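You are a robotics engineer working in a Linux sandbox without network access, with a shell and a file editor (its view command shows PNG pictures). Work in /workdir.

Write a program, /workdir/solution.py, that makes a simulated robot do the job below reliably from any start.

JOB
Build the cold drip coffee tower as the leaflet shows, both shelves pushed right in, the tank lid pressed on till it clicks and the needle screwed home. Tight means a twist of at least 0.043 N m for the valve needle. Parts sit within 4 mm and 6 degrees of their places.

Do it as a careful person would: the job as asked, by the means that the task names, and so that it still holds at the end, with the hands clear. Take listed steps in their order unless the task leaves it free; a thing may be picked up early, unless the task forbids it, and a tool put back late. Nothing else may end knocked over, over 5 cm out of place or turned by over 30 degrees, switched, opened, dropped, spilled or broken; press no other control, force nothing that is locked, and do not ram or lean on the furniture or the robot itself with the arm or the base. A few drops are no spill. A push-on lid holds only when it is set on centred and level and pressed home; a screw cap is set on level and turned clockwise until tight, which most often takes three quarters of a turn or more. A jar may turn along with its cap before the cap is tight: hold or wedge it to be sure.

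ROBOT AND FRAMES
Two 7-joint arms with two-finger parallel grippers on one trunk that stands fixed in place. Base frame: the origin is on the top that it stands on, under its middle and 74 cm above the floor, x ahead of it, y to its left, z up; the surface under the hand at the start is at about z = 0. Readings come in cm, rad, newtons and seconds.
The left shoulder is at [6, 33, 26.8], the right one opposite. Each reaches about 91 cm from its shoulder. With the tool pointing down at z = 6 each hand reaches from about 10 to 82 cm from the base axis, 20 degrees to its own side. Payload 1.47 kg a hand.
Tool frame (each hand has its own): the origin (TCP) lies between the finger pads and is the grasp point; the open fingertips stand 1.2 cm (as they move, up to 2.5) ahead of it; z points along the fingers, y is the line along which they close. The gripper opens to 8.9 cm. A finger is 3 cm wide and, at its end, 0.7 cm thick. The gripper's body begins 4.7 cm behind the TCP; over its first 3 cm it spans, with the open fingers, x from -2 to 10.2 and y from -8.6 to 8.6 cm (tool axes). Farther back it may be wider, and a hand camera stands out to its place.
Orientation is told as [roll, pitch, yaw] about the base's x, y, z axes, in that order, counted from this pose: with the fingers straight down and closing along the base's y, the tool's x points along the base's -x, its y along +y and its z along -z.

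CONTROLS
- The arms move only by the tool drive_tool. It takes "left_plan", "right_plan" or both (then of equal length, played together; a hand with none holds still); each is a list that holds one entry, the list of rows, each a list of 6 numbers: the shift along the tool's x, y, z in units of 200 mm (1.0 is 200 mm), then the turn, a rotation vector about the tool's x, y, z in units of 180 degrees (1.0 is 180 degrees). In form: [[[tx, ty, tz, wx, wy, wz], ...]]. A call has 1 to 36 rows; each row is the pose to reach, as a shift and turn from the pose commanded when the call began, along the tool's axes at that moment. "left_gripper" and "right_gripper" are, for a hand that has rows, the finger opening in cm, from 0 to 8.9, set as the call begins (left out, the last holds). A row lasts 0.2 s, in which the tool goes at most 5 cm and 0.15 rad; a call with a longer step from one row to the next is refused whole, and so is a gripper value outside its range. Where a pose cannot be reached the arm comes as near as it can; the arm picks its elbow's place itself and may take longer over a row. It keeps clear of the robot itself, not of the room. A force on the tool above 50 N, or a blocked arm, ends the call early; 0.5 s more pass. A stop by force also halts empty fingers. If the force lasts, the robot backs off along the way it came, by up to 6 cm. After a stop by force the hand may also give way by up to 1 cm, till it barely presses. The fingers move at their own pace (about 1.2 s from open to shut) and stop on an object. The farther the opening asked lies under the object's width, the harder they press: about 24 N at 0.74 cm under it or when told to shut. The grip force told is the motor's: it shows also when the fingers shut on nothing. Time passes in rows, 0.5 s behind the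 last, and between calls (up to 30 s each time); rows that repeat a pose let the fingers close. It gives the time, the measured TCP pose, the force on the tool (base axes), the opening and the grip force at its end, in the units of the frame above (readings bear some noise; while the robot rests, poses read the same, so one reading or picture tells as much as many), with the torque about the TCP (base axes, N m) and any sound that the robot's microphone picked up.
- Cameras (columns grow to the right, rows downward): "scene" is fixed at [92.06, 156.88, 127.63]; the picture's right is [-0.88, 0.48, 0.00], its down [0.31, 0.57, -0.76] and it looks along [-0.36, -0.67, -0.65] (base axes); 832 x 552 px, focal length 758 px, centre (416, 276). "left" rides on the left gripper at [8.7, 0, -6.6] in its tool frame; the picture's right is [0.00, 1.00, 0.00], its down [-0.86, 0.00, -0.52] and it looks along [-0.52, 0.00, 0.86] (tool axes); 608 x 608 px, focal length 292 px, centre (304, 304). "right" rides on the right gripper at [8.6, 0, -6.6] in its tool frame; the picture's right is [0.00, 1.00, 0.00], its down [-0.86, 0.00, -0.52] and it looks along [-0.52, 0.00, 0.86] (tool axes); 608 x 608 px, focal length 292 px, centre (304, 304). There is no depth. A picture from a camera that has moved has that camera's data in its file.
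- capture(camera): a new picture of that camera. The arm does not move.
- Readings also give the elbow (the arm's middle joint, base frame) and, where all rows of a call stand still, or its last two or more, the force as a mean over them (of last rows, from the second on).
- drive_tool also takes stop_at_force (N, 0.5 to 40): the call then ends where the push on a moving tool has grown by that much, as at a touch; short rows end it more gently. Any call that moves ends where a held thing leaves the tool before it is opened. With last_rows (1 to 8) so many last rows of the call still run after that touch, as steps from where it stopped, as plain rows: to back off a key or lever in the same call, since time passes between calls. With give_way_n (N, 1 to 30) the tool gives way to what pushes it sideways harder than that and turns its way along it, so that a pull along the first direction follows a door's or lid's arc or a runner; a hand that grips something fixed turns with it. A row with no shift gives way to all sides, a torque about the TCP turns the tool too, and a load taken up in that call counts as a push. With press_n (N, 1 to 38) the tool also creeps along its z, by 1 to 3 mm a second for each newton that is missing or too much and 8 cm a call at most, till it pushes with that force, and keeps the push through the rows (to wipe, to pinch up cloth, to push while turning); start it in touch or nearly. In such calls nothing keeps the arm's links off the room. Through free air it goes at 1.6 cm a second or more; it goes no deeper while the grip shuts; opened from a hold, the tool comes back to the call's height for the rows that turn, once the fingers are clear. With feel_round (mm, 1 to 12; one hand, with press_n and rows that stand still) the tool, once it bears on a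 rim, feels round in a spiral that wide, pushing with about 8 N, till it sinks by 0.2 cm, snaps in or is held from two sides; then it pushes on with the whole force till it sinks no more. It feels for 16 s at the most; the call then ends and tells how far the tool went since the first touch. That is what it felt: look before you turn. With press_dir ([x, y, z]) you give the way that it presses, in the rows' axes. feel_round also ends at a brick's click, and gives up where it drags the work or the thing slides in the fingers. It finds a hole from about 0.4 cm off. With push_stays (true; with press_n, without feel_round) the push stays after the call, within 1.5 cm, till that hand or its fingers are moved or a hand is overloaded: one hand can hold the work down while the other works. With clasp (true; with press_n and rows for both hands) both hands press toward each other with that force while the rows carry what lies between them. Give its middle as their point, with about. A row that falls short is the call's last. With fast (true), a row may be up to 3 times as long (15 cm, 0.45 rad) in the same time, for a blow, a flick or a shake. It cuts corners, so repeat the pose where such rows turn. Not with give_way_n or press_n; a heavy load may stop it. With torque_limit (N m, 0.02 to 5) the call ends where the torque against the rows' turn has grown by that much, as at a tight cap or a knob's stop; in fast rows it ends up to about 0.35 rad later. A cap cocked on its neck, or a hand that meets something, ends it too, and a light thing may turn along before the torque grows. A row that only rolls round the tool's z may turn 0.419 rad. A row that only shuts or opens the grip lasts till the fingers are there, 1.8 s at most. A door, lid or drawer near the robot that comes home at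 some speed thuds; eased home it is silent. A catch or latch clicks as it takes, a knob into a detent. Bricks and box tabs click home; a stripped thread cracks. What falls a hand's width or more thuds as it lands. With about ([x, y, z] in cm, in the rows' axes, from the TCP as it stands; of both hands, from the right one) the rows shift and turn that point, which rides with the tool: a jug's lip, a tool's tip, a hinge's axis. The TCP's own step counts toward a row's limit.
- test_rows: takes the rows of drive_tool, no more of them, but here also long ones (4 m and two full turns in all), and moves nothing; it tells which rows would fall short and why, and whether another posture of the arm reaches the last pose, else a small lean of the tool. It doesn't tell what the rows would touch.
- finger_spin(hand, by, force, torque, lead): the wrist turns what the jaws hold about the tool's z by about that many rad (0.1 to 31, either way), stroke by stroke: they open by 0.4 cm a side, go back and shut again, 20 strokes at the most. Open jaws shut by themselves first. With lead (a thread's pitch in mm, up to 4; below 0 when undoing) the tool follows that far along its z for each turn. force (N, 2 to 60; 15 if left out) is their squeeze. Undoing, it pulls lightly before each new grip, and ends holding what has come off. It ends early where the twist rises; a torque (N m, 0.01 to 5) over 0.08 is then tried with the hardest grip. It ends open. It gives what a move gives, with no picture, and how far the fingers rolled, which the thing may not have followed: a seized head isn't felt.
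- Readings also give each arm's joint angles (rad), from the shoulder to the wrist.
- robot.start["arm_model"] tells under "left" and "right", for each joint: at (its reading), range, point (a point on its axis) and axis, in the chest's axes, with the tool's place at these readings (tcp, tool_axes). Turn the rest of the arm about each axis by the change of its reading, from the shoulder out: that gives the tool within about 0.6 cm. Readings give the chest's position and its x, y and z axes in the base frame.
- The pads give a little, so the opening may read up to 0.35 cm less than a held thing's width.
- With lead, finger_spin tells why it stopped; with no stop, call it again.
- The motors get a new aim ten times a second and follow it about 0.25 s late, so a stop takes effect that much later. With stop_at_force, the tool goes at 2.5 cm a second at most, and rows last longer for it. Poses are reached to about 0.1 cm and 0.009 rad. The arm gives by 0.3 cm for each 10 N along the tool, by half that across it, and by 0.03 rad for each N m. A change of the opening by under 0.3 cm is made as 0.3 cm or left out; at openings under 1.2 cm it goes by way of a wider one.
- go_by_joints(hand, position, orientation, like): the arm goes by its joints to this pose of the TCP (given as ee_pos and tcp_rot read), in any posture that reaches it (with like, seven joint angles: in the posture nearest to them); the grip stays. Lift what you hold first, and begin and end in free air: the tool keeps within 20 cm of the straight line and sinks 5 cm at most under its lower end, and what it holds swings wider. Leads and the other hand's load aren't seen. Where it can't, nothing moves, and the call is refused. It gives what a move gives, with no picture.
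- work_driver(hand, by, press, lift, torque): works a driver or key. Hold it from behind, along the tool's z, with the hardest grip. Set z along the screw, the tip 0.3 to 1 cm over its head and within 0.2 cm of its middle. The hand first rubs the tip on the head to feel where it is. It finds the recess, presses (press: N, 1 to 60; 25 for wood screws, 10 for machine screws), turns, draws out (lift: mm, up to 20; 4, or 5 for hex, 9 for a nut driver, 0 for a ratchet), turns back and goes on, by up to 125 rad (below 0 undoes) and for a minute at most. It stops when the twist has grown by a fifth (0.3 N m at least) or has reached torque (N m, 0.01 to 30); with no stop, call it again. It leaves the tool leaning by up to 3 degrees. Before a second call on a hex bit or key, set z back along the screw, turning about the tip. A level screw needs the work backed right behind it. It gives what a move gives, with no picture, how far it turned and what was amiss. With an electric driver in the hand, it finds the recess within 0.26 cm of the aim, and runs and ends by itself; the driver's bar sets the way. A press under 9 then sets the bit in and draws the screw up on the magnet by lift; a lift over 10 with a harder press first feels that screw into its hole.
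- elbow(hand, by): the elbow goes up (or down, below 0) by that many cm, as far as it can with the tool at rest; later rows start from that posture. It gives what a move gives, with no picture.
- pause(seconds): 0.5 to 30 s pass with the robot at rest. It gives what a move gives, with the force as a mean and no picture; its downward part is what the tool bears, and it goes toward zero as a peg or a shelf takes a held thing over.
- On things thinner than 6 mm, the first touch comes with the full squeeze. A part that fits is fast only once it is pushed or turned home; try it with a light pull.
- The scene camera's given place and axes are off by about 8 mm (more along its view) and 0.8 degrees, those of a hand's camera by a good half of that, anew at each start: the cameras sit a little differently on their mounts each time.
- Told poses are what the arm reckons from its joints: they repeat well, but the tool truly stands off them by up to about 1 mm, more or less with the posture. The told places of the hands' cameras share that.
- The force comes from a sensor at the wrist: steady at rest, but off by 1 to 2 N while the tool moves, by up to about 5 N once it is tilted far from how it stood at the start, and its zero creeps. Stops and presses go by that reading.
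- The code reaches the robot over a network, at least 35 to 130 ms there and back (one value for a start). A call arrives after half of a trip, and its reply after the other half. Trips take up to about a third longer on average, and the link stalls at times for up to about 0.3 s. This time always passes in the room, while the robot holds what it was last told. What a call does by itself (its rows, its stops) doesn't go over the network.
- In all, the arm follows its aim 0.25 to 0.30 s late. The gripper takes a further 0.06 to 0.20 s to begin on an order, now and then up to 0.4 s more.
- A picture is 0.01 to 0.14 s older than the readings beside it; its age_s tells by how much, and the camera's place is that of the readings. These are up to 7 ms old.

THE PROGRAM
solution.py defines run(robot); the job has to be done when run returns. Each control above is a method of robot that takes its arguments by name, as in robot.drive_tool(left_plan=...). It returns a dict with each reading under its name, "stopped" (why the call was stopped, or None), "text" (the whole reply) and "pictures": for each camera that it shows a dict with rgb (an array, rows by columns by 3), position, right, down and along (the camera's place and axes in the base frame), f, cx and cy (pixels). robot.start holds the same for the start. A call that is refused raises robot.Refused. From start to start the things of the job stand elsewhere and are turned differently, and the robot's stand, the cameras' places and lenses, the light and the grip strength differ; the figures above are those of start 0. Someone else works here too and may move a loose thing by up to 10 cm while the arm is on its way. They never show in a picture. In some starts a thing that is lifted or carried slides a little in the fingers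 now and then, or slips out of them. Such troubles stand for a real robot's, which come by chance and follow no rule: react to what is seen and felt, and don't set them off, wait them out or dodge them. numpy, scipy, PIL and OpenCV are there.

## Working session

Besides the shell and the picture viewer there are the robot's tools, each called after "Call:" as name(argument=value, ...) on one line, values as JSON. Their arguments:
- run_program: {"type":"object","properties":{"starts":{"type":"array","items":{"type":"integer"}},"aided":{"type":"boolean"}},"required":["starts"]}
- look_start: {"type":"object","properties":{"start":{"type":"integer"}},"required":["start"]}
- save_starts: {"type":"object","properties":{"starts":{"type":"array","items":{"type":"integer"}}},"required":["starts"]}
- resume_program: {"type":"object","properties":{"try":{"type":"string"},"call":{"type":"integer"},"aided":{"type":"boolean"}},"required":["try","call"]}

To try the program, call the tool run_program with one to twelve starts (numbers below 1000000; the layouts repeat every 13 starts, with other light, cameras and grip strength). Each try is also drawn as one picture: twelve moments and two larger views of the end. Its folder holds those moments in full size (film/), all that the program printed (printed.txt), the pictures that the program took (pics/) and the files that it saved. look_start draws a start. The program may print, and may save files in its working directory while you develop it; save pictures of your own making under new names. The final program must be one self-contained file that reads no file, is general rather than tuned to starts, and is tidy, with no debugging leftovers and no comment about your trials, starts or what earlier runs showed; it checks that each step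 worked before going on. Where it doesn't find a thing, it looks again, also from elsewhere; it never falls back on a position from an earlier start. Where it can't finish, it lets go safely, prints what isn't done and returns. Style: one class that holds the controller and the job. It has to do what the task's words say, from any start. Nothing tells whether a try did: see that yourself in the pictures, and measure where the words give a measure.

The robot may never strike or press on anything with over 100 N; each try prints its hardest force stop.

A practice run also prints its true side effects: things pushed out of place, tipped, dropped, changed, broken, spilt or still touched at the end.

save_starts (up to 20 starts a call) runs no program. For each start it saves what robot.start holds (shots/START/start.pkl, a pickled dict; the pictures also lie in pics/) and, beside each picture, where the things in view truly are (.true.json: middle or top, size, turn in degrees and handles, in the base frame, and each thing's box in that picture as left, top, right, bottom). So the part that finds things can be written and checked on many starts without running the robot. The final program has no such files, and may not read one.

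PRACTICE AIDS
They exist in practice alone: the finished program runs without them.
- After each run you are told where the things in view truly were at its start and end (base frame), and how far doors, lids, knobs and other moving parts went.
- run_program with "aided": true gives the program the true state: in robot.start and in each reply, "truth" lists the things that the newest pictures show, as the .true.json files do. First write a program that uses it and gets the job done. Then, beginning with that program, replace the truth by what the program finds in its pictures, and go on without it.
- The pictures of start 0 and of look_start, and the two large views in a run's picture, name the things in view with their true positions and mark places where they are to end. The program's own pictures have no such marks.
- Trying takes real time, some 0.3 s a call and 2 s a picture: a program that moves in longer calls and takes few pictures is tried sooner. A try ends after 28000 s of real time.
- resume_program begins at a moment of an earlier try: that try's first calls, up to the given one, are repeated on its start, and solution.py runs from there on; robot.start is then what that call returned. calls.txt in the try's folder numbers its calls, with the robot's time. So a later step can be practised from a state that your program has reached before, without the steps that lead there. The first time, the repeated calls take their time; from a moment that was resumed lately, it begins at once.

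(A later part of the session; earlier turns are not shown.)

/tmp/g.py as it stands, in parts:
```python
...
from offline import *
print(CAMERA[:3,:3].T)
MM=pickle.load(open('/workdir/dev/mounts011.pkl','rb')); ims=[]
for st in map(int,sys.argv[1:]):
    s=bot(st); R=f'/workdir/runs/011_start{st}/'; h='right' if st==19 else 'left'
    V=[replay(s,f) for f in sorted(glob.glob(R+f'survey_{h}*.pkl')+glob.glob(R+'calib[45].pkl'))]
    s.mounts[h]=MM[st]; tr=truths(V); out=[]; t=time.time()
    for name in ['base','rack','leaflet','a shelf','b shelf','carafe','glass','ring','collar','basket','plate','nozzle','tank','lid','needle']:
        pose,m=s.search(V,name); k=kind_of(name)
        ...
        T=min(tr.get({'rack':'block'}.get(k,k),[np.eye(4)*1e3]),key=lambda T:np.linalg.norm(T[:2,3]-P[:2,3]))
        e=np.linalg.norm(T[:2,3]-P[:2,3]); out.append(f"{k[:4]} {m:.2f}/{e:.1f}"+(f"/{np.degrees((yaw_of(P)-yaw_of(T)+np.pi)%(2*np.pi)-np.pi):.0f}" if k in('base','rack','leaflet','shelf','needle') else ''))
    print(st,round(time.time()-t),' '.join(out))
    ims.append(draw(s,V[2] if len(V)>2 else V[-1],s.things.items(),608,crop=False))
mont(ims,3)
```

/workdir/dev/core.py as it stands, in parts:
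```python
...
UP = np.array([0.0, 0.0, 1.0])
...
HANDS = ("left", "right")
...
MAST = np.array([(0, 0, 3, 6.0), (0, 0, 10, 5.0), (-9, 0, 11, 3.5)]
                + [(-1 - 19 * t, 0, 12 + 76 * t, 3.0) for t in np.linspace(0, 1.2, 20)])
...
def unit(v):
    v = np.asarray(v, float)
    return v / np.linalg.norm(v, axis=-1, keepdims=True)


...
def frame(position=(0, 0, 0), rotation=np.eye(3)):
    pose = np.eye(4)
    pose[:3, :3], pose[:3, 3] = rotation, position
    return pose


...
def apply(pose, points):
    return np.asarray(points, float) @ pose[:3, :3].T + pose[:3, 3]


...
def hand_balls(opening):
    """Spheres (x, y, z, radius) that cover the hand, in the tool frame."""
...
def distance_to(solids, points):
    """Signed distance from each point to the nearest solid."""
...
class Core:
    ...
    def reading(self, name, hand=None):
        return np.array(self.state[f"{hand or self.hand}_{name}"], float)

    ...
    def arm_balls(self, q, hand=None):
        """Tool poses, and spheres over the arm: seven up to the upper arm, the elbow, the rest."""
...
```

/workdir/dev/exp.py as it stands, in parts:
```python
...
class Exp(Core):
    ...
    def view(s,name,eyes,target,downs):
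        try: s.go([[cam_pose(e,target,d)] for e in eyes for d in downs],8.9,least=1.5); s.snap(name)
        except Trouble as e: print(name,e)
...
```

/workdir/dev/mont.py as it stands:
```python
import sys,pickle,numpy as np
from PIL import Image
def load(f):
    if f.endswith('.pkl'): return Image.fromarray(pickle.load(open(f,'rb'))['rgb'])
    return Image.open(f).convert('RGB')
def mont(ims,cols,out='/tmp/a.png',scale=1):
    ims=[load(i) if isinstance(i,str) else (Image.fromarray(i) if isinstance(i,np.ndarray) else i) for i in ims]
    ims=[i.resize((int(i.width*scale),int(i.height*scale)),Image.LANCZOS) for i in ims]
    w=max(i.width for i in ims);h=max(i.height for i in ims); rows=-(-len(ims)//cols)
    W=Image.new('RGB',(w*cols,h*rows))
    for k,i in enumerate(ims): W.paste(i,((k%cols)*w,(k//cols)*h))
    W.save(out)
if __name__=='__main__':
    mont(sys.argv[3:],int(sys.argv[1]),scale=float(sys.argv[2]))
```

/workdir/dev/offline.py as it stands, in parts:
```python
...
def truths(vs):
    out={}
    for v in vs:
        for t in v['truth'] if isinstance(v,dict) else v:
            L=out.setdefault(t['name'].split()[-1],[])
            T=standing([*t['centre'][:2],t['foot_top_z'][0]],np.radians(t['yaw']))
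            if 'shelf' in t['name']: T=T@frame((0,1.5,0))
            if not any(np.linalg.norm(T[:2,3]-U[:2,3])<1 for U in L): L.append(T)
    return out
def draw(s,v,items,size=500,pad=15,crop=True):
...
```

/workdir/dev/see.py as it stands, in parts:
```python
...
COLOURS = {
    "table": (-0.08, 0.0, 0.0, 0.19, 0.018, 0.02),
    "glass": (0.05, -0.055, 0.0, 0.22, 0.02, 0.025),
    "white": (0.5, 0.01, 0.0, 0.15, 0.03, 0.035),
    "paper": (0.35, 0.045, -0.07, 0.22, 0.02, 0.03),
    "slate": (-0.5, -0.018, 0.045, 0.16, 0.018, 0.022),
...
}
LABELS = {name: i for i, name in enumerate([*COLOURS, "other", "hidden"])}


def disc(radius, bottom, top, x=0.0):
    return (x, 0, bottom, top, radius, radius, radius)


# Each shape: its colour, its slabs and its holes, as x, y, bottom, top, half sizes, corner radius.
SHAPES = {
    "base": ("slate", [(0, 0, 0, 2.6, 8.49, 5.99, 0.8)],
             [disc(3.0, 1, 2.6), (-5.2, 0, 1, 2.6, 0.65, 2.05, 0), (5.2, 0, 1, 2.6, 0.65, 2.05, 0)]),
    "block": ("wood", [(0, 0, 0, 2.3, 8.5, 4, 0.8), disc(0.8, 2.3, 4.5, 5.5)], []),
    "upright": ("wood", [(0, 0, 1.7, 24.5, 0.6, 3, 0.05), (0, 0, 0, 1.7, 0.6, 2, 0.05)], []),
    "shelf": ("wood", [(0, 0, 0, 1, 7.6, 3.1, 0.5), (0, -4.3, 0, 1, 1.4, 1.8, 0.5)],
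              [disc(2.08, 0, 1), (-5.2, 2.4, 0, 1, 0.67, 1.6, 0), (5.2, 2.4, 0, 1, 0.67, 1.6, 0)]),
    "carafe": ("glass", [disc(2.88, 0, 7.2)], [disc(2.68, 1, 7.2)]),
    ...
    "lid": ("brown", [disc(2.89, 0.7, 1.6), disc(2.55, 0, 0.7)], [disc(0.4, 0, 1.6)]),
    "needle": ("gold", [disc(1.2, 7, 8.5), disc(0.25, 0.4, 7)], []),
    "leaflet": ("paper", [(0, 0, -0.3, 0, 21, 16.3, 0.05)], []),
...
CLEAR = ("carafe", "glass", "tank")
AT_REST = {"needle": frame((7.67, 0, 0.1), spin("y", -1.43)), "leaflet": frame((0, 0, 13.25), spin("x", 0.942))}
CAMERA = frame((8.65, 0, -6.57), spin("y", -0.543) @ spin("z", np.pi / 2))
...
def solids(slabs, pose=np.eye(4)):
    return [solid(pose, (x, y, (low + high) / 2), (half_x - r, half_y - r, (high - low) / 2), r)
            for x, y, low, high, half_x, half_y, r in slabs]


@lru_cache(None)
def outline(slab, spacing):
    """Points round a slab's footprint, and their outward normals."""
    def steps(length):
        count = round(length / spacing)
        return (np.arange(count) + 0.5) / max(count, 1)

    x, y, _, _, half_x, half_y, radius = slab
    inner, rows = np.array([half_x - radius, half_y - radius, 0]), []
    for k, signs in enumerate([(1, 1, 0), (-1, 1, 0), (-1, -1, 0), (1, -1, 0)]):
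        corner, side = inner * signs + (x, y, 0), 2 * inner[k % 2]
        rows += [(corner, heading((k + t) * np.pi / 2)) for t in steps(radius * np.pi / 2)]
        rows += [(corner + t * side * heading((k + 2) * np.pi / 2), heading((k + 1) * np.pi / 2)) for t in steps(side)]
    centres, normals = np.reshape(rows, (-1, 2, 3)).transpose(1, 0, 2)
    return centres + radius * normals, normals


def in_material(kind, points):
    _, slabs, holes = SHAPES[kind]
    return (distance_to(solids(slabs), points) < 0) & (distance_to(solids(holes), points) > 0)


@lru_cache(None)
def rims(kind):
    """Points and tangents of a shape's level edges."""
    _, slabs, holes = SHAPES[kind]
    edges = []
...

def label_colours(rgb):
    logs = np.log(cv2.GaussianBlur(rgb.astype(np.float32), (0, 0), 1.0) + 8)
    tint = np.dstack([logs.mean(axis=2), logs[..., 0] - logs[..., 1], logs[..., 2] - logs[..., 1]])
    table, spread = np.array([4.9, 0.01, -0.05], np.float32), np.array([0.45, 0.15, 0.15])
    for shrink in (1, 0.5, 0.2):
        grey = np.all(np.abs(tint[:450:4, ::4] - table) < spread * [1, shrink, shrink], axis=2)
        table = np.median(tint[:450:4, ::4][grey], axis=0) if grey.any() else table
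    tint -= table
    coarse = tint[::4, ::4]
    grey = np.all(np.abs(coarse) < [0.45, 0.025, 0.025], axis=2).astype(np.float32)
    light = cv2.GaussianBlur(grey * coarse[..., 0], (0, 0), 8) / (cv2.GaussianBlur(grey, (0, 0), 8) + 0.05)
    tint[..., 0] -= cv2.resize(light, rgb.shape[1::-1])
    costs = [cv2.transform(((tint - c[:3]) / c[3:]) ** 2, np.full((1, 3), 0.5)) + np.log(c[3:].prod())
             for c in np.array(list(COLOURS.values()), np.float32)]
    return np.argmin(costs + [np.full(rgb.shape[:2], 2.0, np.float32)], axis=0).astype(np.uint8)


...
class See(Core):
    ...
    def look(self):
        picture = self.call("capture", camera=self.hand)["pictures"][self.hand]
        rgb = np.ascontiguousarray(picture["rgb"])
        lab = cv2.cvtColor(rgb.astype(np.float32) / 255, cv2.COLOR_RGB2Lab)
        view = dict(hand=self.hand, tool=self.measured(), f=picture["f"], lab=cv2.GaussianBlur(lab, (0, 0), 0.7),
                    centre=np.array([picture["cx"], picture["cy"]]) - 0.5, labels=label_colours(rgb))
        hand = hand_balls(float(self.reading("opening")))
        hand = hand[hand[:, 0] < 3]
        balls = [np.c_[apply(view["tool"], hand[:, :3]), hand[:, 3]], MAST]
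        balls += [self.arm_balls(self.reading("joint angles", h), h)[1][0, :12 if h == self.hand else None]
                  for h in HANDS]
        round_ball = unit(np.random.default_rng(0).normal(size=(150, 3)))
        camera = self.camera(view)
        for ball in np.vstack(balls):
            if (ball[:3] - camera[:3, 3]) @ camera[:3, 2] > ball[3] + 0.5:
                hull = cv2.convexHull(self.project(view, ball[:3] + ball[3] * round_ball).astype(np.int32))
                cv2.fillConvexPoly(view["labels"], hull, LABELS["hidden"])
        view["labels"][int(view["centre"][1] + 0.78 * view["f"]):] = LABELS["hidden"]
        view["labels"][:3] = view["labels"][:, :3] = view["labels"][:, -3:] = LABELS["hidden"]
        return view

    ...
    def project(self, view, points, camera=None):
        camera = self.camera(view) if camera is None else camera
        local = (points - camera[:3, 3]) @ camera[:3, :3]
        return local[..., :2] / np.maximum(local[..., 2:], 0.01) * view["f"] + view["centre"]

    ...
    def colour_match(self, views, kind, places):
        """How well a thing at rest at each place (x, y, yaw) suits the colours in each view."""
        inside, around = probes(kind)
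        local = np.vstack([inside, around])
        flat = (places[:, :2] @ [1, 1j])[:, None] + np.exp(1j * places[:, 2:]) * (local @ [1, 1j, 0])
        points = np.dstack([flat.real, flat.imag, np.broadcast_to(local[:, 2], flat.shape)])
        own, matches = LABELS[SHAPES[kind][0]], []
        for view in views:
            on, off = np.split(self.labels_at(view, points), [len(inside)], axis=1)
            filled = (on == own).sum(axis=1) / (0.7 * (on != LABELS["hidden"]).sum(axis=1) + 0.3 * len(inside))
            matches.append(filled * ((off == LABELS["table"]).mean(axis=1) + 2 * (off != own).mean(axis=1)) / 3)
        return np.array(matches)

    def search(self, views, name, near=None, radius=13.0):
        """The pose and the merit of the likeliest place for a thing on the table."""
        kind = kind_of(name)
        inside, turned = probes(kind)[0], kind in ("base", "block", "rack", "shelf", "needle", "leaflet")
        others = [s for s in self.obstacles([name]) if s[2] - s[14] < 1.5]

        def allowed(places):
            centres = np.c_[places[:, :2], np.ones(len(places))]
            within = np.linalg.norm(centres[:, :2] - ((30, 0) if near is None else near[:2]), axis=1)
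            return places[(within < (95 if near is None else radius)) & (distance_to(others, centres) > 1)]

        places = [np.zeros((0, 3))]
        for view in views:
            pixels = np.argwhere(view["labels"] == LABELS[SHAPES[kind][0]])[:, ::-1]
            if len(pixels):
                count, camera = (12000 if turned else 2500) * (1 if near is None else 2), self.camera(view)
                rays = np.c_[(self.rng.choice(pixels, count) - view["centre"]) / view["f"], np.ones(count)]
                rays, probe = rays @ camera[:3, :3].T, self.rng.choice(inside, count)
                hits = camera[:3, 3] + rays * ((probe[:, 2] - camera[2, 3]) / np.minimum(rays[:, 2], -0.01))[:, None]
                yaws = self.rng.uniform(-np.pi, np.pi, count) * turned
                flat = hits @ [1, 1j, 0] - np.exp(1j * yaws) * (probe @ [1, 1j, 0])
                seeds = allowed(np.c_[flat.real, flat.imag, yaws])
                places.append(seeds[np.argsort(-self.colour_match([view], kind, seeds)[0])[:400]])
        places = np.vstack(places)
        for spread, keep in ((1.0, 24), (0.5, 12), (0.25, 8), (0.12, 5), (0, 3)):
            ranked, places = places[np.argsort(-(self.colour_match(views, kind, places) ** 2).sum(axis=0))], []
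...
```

View /tmp/a.png

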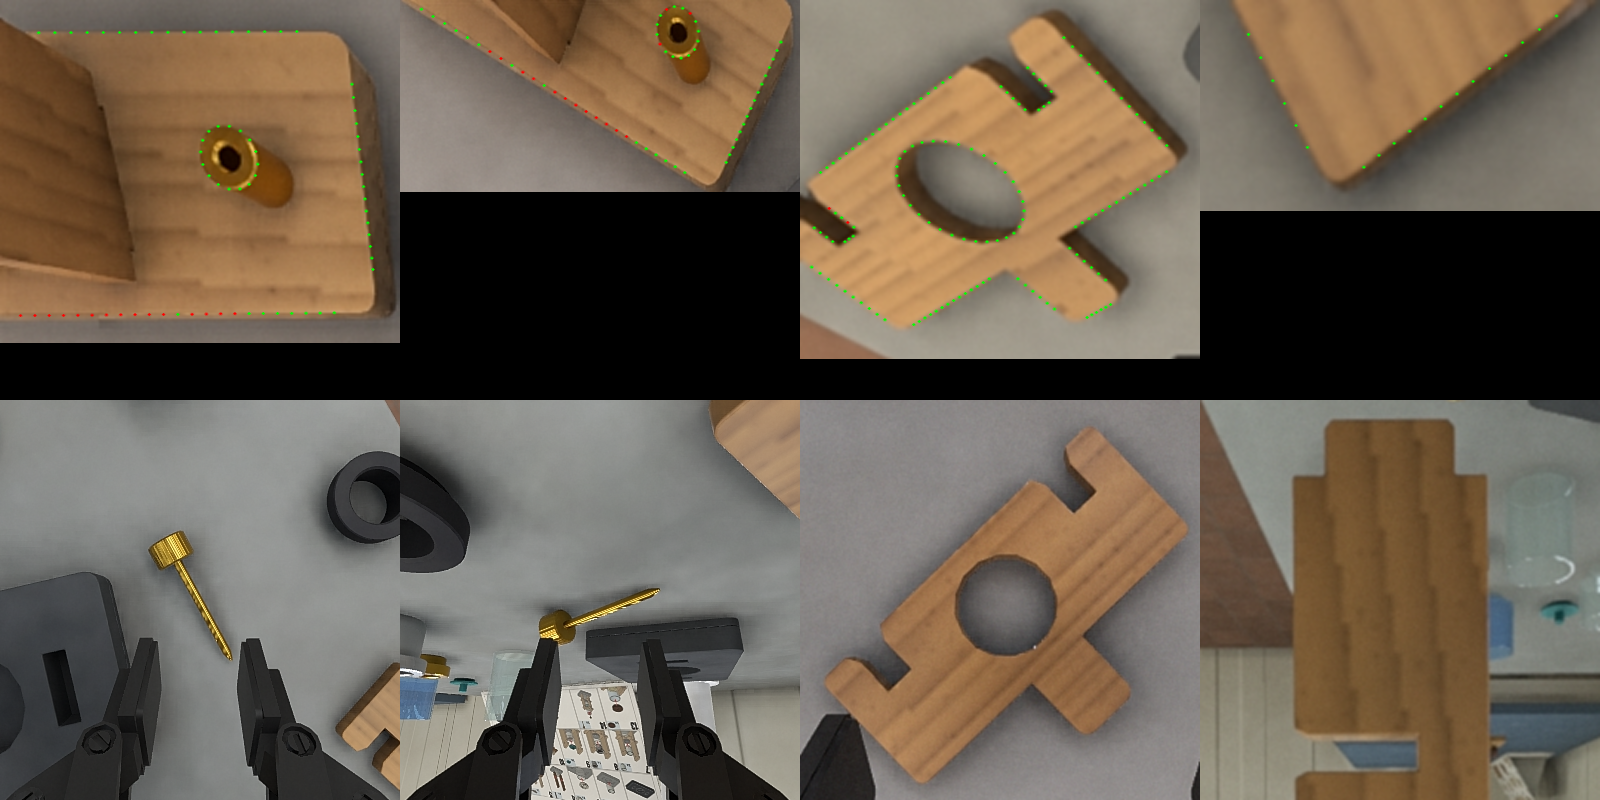

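```bash
cd /workdir/dev; python - <<'E'
s=open('see.py').read()
s=s.replace('''[(0, 0, 0, 1, 7.6, 3.1, 0.5), (0, -4.3, 0, 1, 1.4, 1.8, 0.5)],
              [disc(2.08, 0, 1), (-5.2, 2.4, 0, 1, 0.67, 1.6, 0), (5.2, 2.4, 0, 1, 0.67, 1.6, 0)]),''','''[(0, 0, 0, 1, 7.59, 2.99, 0.5), (0, -4.2, 0, 1, 1.39, 1.99, 0.5)],
              [disc(2.06, -1, 1), (-5.2, 2.4, -1, 1, 0.65, 1.6, 0), (5.2, 2.4, -1, 1, 0.65, 1.6, 0)]),''')
s=s.replace("frame((7.67, 0, 0.1)","frame((7.67, 0, 0.21)").replace("[disc(1.2, 7, 8.5), disc(0.25, 0.4, 7)]","[disc(1.18, 7, 8.5), disc(0.25, 0.5, 7)]")
s=s.replace('''LABELS = {name: i for i, name in enumerate([*COLOURS, "other", "hidden"])}''','''LABELS = {name: i for i, name in enumerate([*COLOURS, "other", "hidden"])}
LABELS["coffee"] = LABELS["rubber"]''')
s=s.replace('''    return np.argmin(costs + [np.full(rgb.shape[:2], 2.0, np.float32)], axis=0).astype(np.uint8)''','''    nearest = np.argmin(costs + [np.full(rgb.shape[:2], 2.0, np.float32)], axis=0)
    return np.array(list(LABELS.values()), np.uint8)[nearest]''')
a=s.index("@lru_cache(None)\ndef probes"); b=s.index("def label_colours")
s=s[:a]+'''@lru_cache(None)
def probes(kind):
    """Points where a shape at rest shows its colours, those colours, and points just clear of it."""
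    colour, slabs, holes = SHAPES[kind]
    if kind == "basket":
        slabs, holes = [disc(1.8, 3.7, 4)], []
    elif kind in ("ring", "collar", "plate", "nozzle", "lid"):
        slabs = slabs[:1]
    pick, inside, colours, around = np.random.default_rng(0).choice, [], [], []
    for slab in slabs:
        size, height = max(slab[4:6]), slab[3] - slab[2]
        points, normals = outline(slab, size / 5)
        inset = size if slab == SOCKET or size < 0.3 else min(0.15 * size, 0.8, *slab[4:6])
        within = np.vstack([points - inset * normals + z * UP
                            for z in np.linspace(slab[3] - 0.1, slab[2] + 0.1, int(height / 1.2) + 1)])
        within = within[(distance_to(solids(holes), within) > 0) | (kind in CLEAR)]
        inside += list(pick(within, 48 // len(slabs)))
        colours += [LABELS["gold" if slab == SOCKET else colour]] * (48 // len(slabs))
        if slab != SOCKET and height < 10:
            clear = points + (0.6 + 0.4 * height) * normals + (slab[2] + height / 2) * UP
            around += list(clear[distance_to(solids(slabs), clear) > 0.5])
    rest = AT_REST.get(kind, np.eye(4))
    return apply(rest, inside), np.array(colours), apply(rest, pick(around, min(32, len(around)), replace=False))


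'''+s[b:]
s=s.replace('''# Each shape''','''SOCKET = disc(0.8, 3.2, 4.5, 5.5)
# Each shape''').replace("disc(0.8, 2.3, 4.5, 5.5)]","SOCKET]")
s=s.replace("inside, around = probes(kind)\n","inside, colours, around = probes(kind)\n").replace("filled = (on == own)","filled = (on == colours)")
s=s.replace('''        inside, turned = probes(kind)[0], kind in''','''        (inside, colours, _), turned = probes(kind), kind in''')
s=s.replace('''view["labels"] == LABELS[SHAPES[kind][0]])[:, ::-1]''','''view["labels"] == seed)[:, ::-1]''').replace("self.rng.choice(inside, count)","self.rng.choice(inside[colours == seed], count)").replace("        places = [np.zeros((0, 3))]\n","        places, seed = [np.zeros((0, 3))], colours.min()\n")
a=s.index("        hand = hand_balls(float"); b=s.index('        view["labels"][int(')
s=s[:a]+'''        hand = hand_balls(float(self.reading("opening")))
        hand = np.c_[apply(view["tool"], hand[:, :3]), hand[:, 3]]
        arms = [self.arm_balls(self.reading("joint angles", h), h)[1][0, :12 if h == self.hand else None] for h in HANDS]
        groups = [hand[first + np.array(part)] for first in (0, 13) for part in (range(9), (5, 8, 9), (9, 10), (10, 11))]
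        round_ball, camera = unit(np.random.default_rng(0).normal(size=(150, 3))), self.camera(view)
        for balls in groups + list(np.vstack([MAST, *arms])[:, None]):
            points = (balls[:, None, :3] + balls[:, None, 3:] * round_ball).reshape(-1, 3)
            points = points[(points - camera[:3, 3]) @ camera[:3, 2] > 1]
            if len(points):
                hull = cv2.convexHull(self.project(view, points).astype(np.int32))
                cv2.fillConvexPoly(view["labels"], hull, LABELS["hidden"])
'''+s[b:]
open('see.py','w').write(s)
s=open('offline.py').read().replace("frame((0,1.5,0))","frame((0,1.6,0))"); open('offline.py','w').write(s)
s=open('exp.py').read().replace("frame((0,1.5,0))","frame((0,1.6,0))"); open('exp.py','w').write(s)
s=open('/tmp/g.py').read()
s=s.replace("'ring','collar','basket'","'basket','ring','collar'").replace("s.mounts[h]=MM[st]; ","").replace("    V=[replay","    s.mounts[h]=MM[st]\n    V=[replay").replace("print(CAMERA[:3,:3].T)\n","").replace("('base','rack','leaflet','shelf','needle')","('rack','leaflet')")
s=s.replace("ims.append(draw(s,V[2] if len(V)>2 else V[-1],s.things.items(),608,crop=False))","v=V[2] if len(V)>2 else V[-1]; v['rgb']=v['rgb'].copy(); v['rgb'][v['labels']==LABELS['hidden'],2]=160; ims.append(draw(s,v,s.things.items(),608,crop=False))").replace("mont(ims,3)","mont(ims,3,out=f'/tmp/a{sys.argv[1]}.png',scale=.85)")
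open('/tmp/g.py','w').write(s)
E
python /tmp/g.py 13 14 15 16 17 18 > /tmp/o1 2>&1 & python /tmp/g.py 19 20 21 22 23 24 >/tmp/o2 2>&1; wait; cat /tmp/o1 /tmp/o2
```

```text
13 11 base 0.97/0.1 rack 0.62/0.1/-0 leaf 0.32/7.5/147 shel 0.98/0.2 shel 0.86/0.1 cara 0.67/0.1 glas 0.31/0.3 bask 0.79/0.1 ring 0.89/0.1 coll 0.89/0.1 plat 0.83/0.0 nozz 0.82/0.1 tank 0.13/1.2 lid 0.86/0.1 need 0.55/0.1
14 11 base 0.97/0.1 rack 0.63/0.1/-0 leaf 0.29/0.1/0 shel 0.98/0.1 shel 0.93/0.0 cara 0.51/0.0 glas 0.41/0.0 bask 0.57/0.0 ring 0.76/0.1 coll 0.82/0.1 plat 0.79/0.1 nozz 0.76/0.0 tank 0.38/0.2 lid 0.89/0.0 need 0.35/0.9
15 11 base 0.94/0.0 rack 0.70/0.1/-1 leaf 0.31/66.2/84 shel 0.97/0.1 shel 0.85/0.0 cara 0.20/5.9 glas 0.57/0.0 bask 0.80/0.0 ring 0.85/0.0 coll 0.87/0.0 plat 0.90/0.0 nozz 0.83/0.1 tank 0.46/0.1 lid 0.86/0.1 need 0.64/0.0
16 10 base 0.99/0.0 rack 0.57/1.0/-0 leaf 0.32/1.0/-0 shel 0.94/0.1 shel 0.19/6.1 cara 0.79/0.0 glas 0.37/0.2 bask 0.80/0.1 ring 0.93/0.1 coll 0.89/0.1 plat 0.89/0.0 nozz 0.87/0.1 tank 0.46/0.1 lid 0.90/0.2 need 0.56/0.1
17 10 base 0.92/0.0 rack 0.66/0.1/1 leaf 0.41/0.2/-0 shel 0.87/0.1 shel 0.18/5.9 cara 0.44/0.1 glas 0.48/0.0 bask 0.74/0.1 ring 0.83/0.1 coll 0.89/0.1 plat 0.82/0.1 nozz 0.68/0.1 tank 0.40/0.0 lid 0.80/0.1 need 0.22/66.0
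18 8 base 0.95/0.0 rack 0.58/0.1/0 leaf 0.24/0.5/0 shel 0.91/0.1 shel 0.88/0.1 cara 0.67/0.1 glas 0.50/0.1 bask 0.73/0.0 ring 0.86/0.1 coll 0.81/0.1 plat 0.81/0.1 nozz 0.76/0.1 tank 0.38/0.1 lid 0.83/0.1 need 0.61/0.1
19 13 base 0.96/0.0 rack 0.62/0.2/0 leaf 0.41/0.3/0 shel 0.83/0.0 shel 0.96/0.1 cara 0.40/0.2 glas 0.56/0.2 bask 0.78/0.2 ring 0.95/0.1 coll 0.85/0.1 plat 0.80/0.2 nozz 0.84/0.2 tank 0.19/0.5 lid 0.80/0.3 need 0.57/1.4
20 13 base 0.95/0.0 rack 0.71/17.1/48 leaf 0.28/7.4/0 shel 0.90/0.0 shel 0.77/0.1 cara 0.79/0.1 glas 0.42/0.0 bask 0.62/0.0 ring 0.71/0.0 coll 0.88/0.0 plat 0.84/0.1 nozz 0.71/0.0 tank 0.31/0.2 lid 0.88/0.0 need 0.57/0.1
21 12 base 0.91/0.1 rack 0.69/16.5/10 leaf 0.23/6.2/0 shel 0.98/0.2 shel 0.92/0.1 cara 0.51/0.2 glas 0.50/0.1 bask 0.67/0.1 ring 0.89/27.4 coll 0.87/0.1 plat 0.90/0.2 nozz 0.89/0.2 tank 0.20/1.3 lid 0.85/0.2 need 0.68/0.1
22 9 base 0.93/0.1 rack 0.55/0.2/0 leaf 0.39/1.1/-1 shel 0.89/0.0 shel 0.70/0.1 cara 0.53/0.0 glas 0.47/0.0 bask 0.47/0.2 ring 0.84/0.1 coll 0.82/0.1 plat 0.79/0.1 nozz 0.72/0.1 tank 0.40/0.3 lid 0.78/0.1 need 0.27/56.2
23 9 base 0.97/0.1 rack 0.79/0.1/-0 leaf 0.40/13.4/163 shel 0.97/0.1 shel 0.96/0.1 cara 0.83/0.1 glas 0.59/0.1 bask 0.68/0.2 ring 0.82/0.1 coll 0.92/0.1 plat 0.85/0.2 nozz 0.89/0.1 tank 0.46/0.3 lid 0.85/0.3 need 0.69/0.1
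24 9 base 0.85/0.0 rack 0.67/0.1/-1 leaf 0.43/0.2/0 shel 0.88/0.2 shel 0.81/0.2 cara 0.79/0.1 glas 0.56/0.1 bask 0.77/0.2 ring 0.87/0.1 coll 0.89/0.2 plat 0.89/0.1 nozz 0.81/0.1 tank 0.42/0.2 lid 0.69/0.3 need 0.62/0.1
```

View /tmp/a19.png

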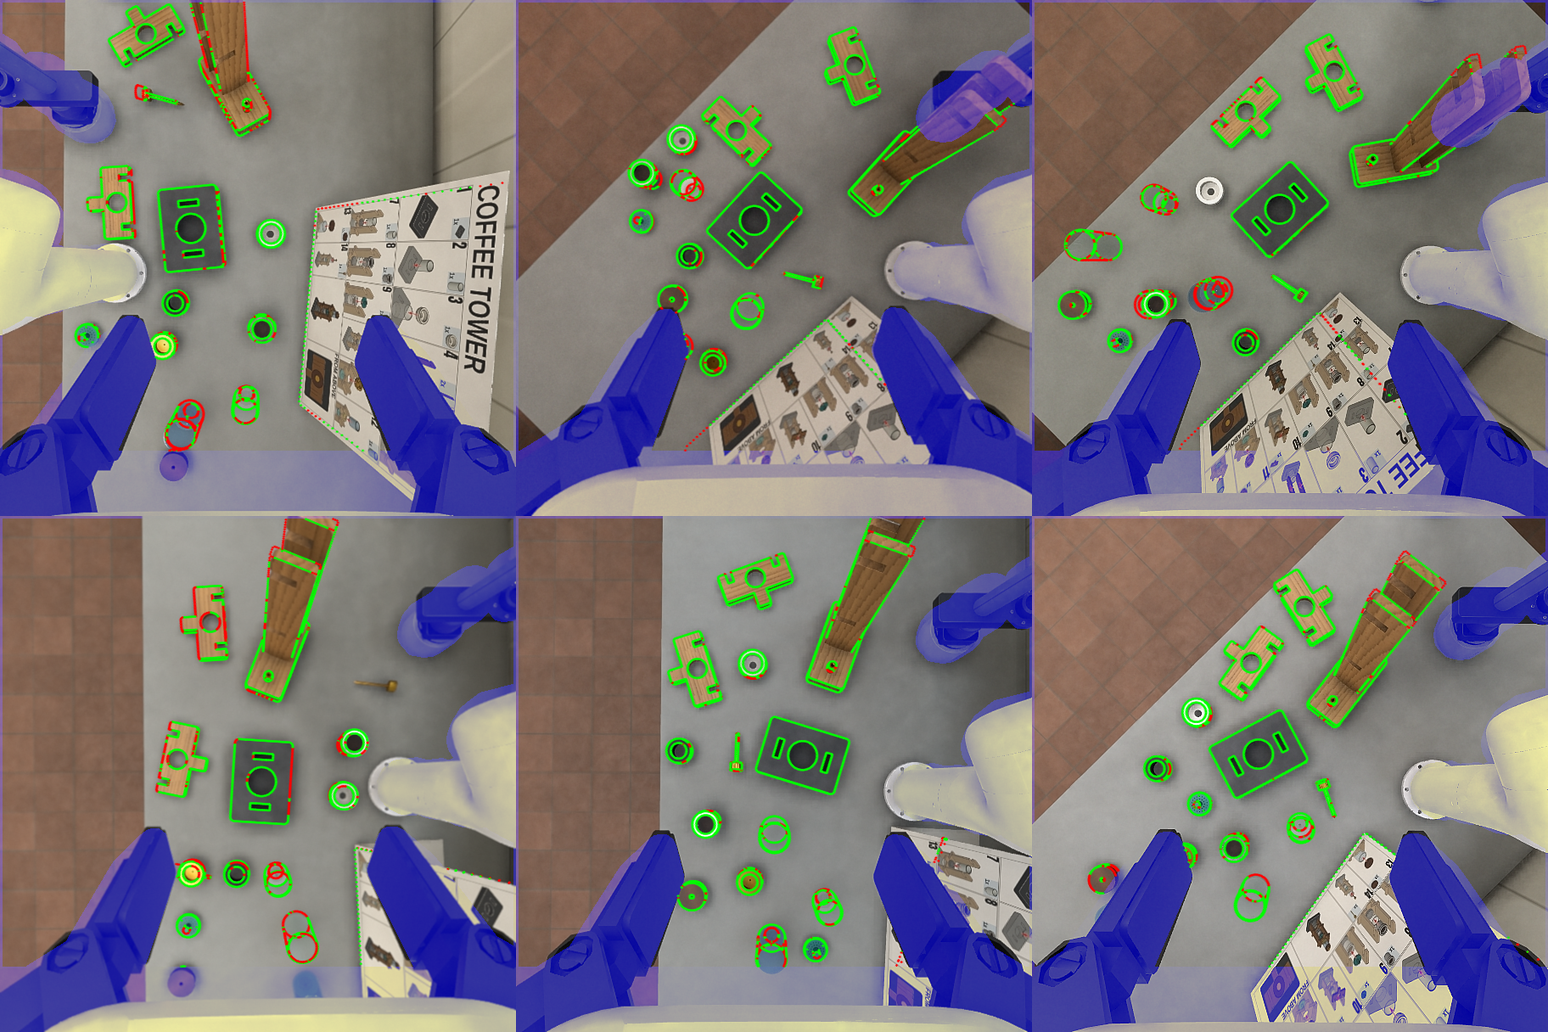

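```bash
cd /workdir/dev; python - <<'E'
import pickle,glob
for st in (20,21,22):
    for f in sorted(glob.glob(f'../runs/011_start{st}/survey_left0.pkl')+glob.glob(f'../runs/011_start{st}/calib5.pkl')):
        print(st,[(t['name'],t['centre'],t['yaw']) for t in pickle.load(open(f,'rb'))['truth'] if t['name'].split()[-1] in('block','leaflet','ring','upright')])
E
```

```text
20 [('slotted upright', [7.8, 8.4, 12.8], 48.0), ('slotted upright', [11.5, 12.5, 12.8], 48.0), ('funnel ring', [55.9, 4.9, 0.9], -69.0)]
20 [('slotted upright', [7.8, 8.4, 12.8], 48.0), ('slotted upright', [11.5, 12.5, 12.8], 48.0), ('funnel ring', [55.9, 4.9, 0.9], -69.0), ('leaflet', [28.6, 59.7, 13.3], 42.0)]
21 [('slotted upright', [8.7, 7.5, 12.8], 10.0), ('slotted upright', [14.1, 8.4, 12.8], 10.0), ('funnel ring', [53.3, 15.1, 0.9], 168.0)]
21 [('slotted upright', [8.7, 7.5, 12.8], 10.0), ('slotted upright', [14.1, 8.4, 12.8], 10.0), ('funnel ring', [53.3, 15.1, 0.9], 168.0), ('leaflet', [33.8, 58.3, 13.3], 44.0)]
22 [('slotted upright', [29.9, 0.1, 12.8], 68.0), ('slotted upright', [31.9, 5.2, 12.8], 68.0), ('funnel ring', [18.0, 34.9, 0.9], 54.0), ('parts block', [31.9, 5.2, 2.3], 68.0)]
22 [('slotted upright', [29.9, 0.1, 12.8], 68.0), ('slotted upright', [31.9, 5.2, 12.8], 68.0), ('funnel ring', [18.0, 34.9, 0.9], 54.0), ('parts block', [31.9, 5.2, 2.3], 68.0)]
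```

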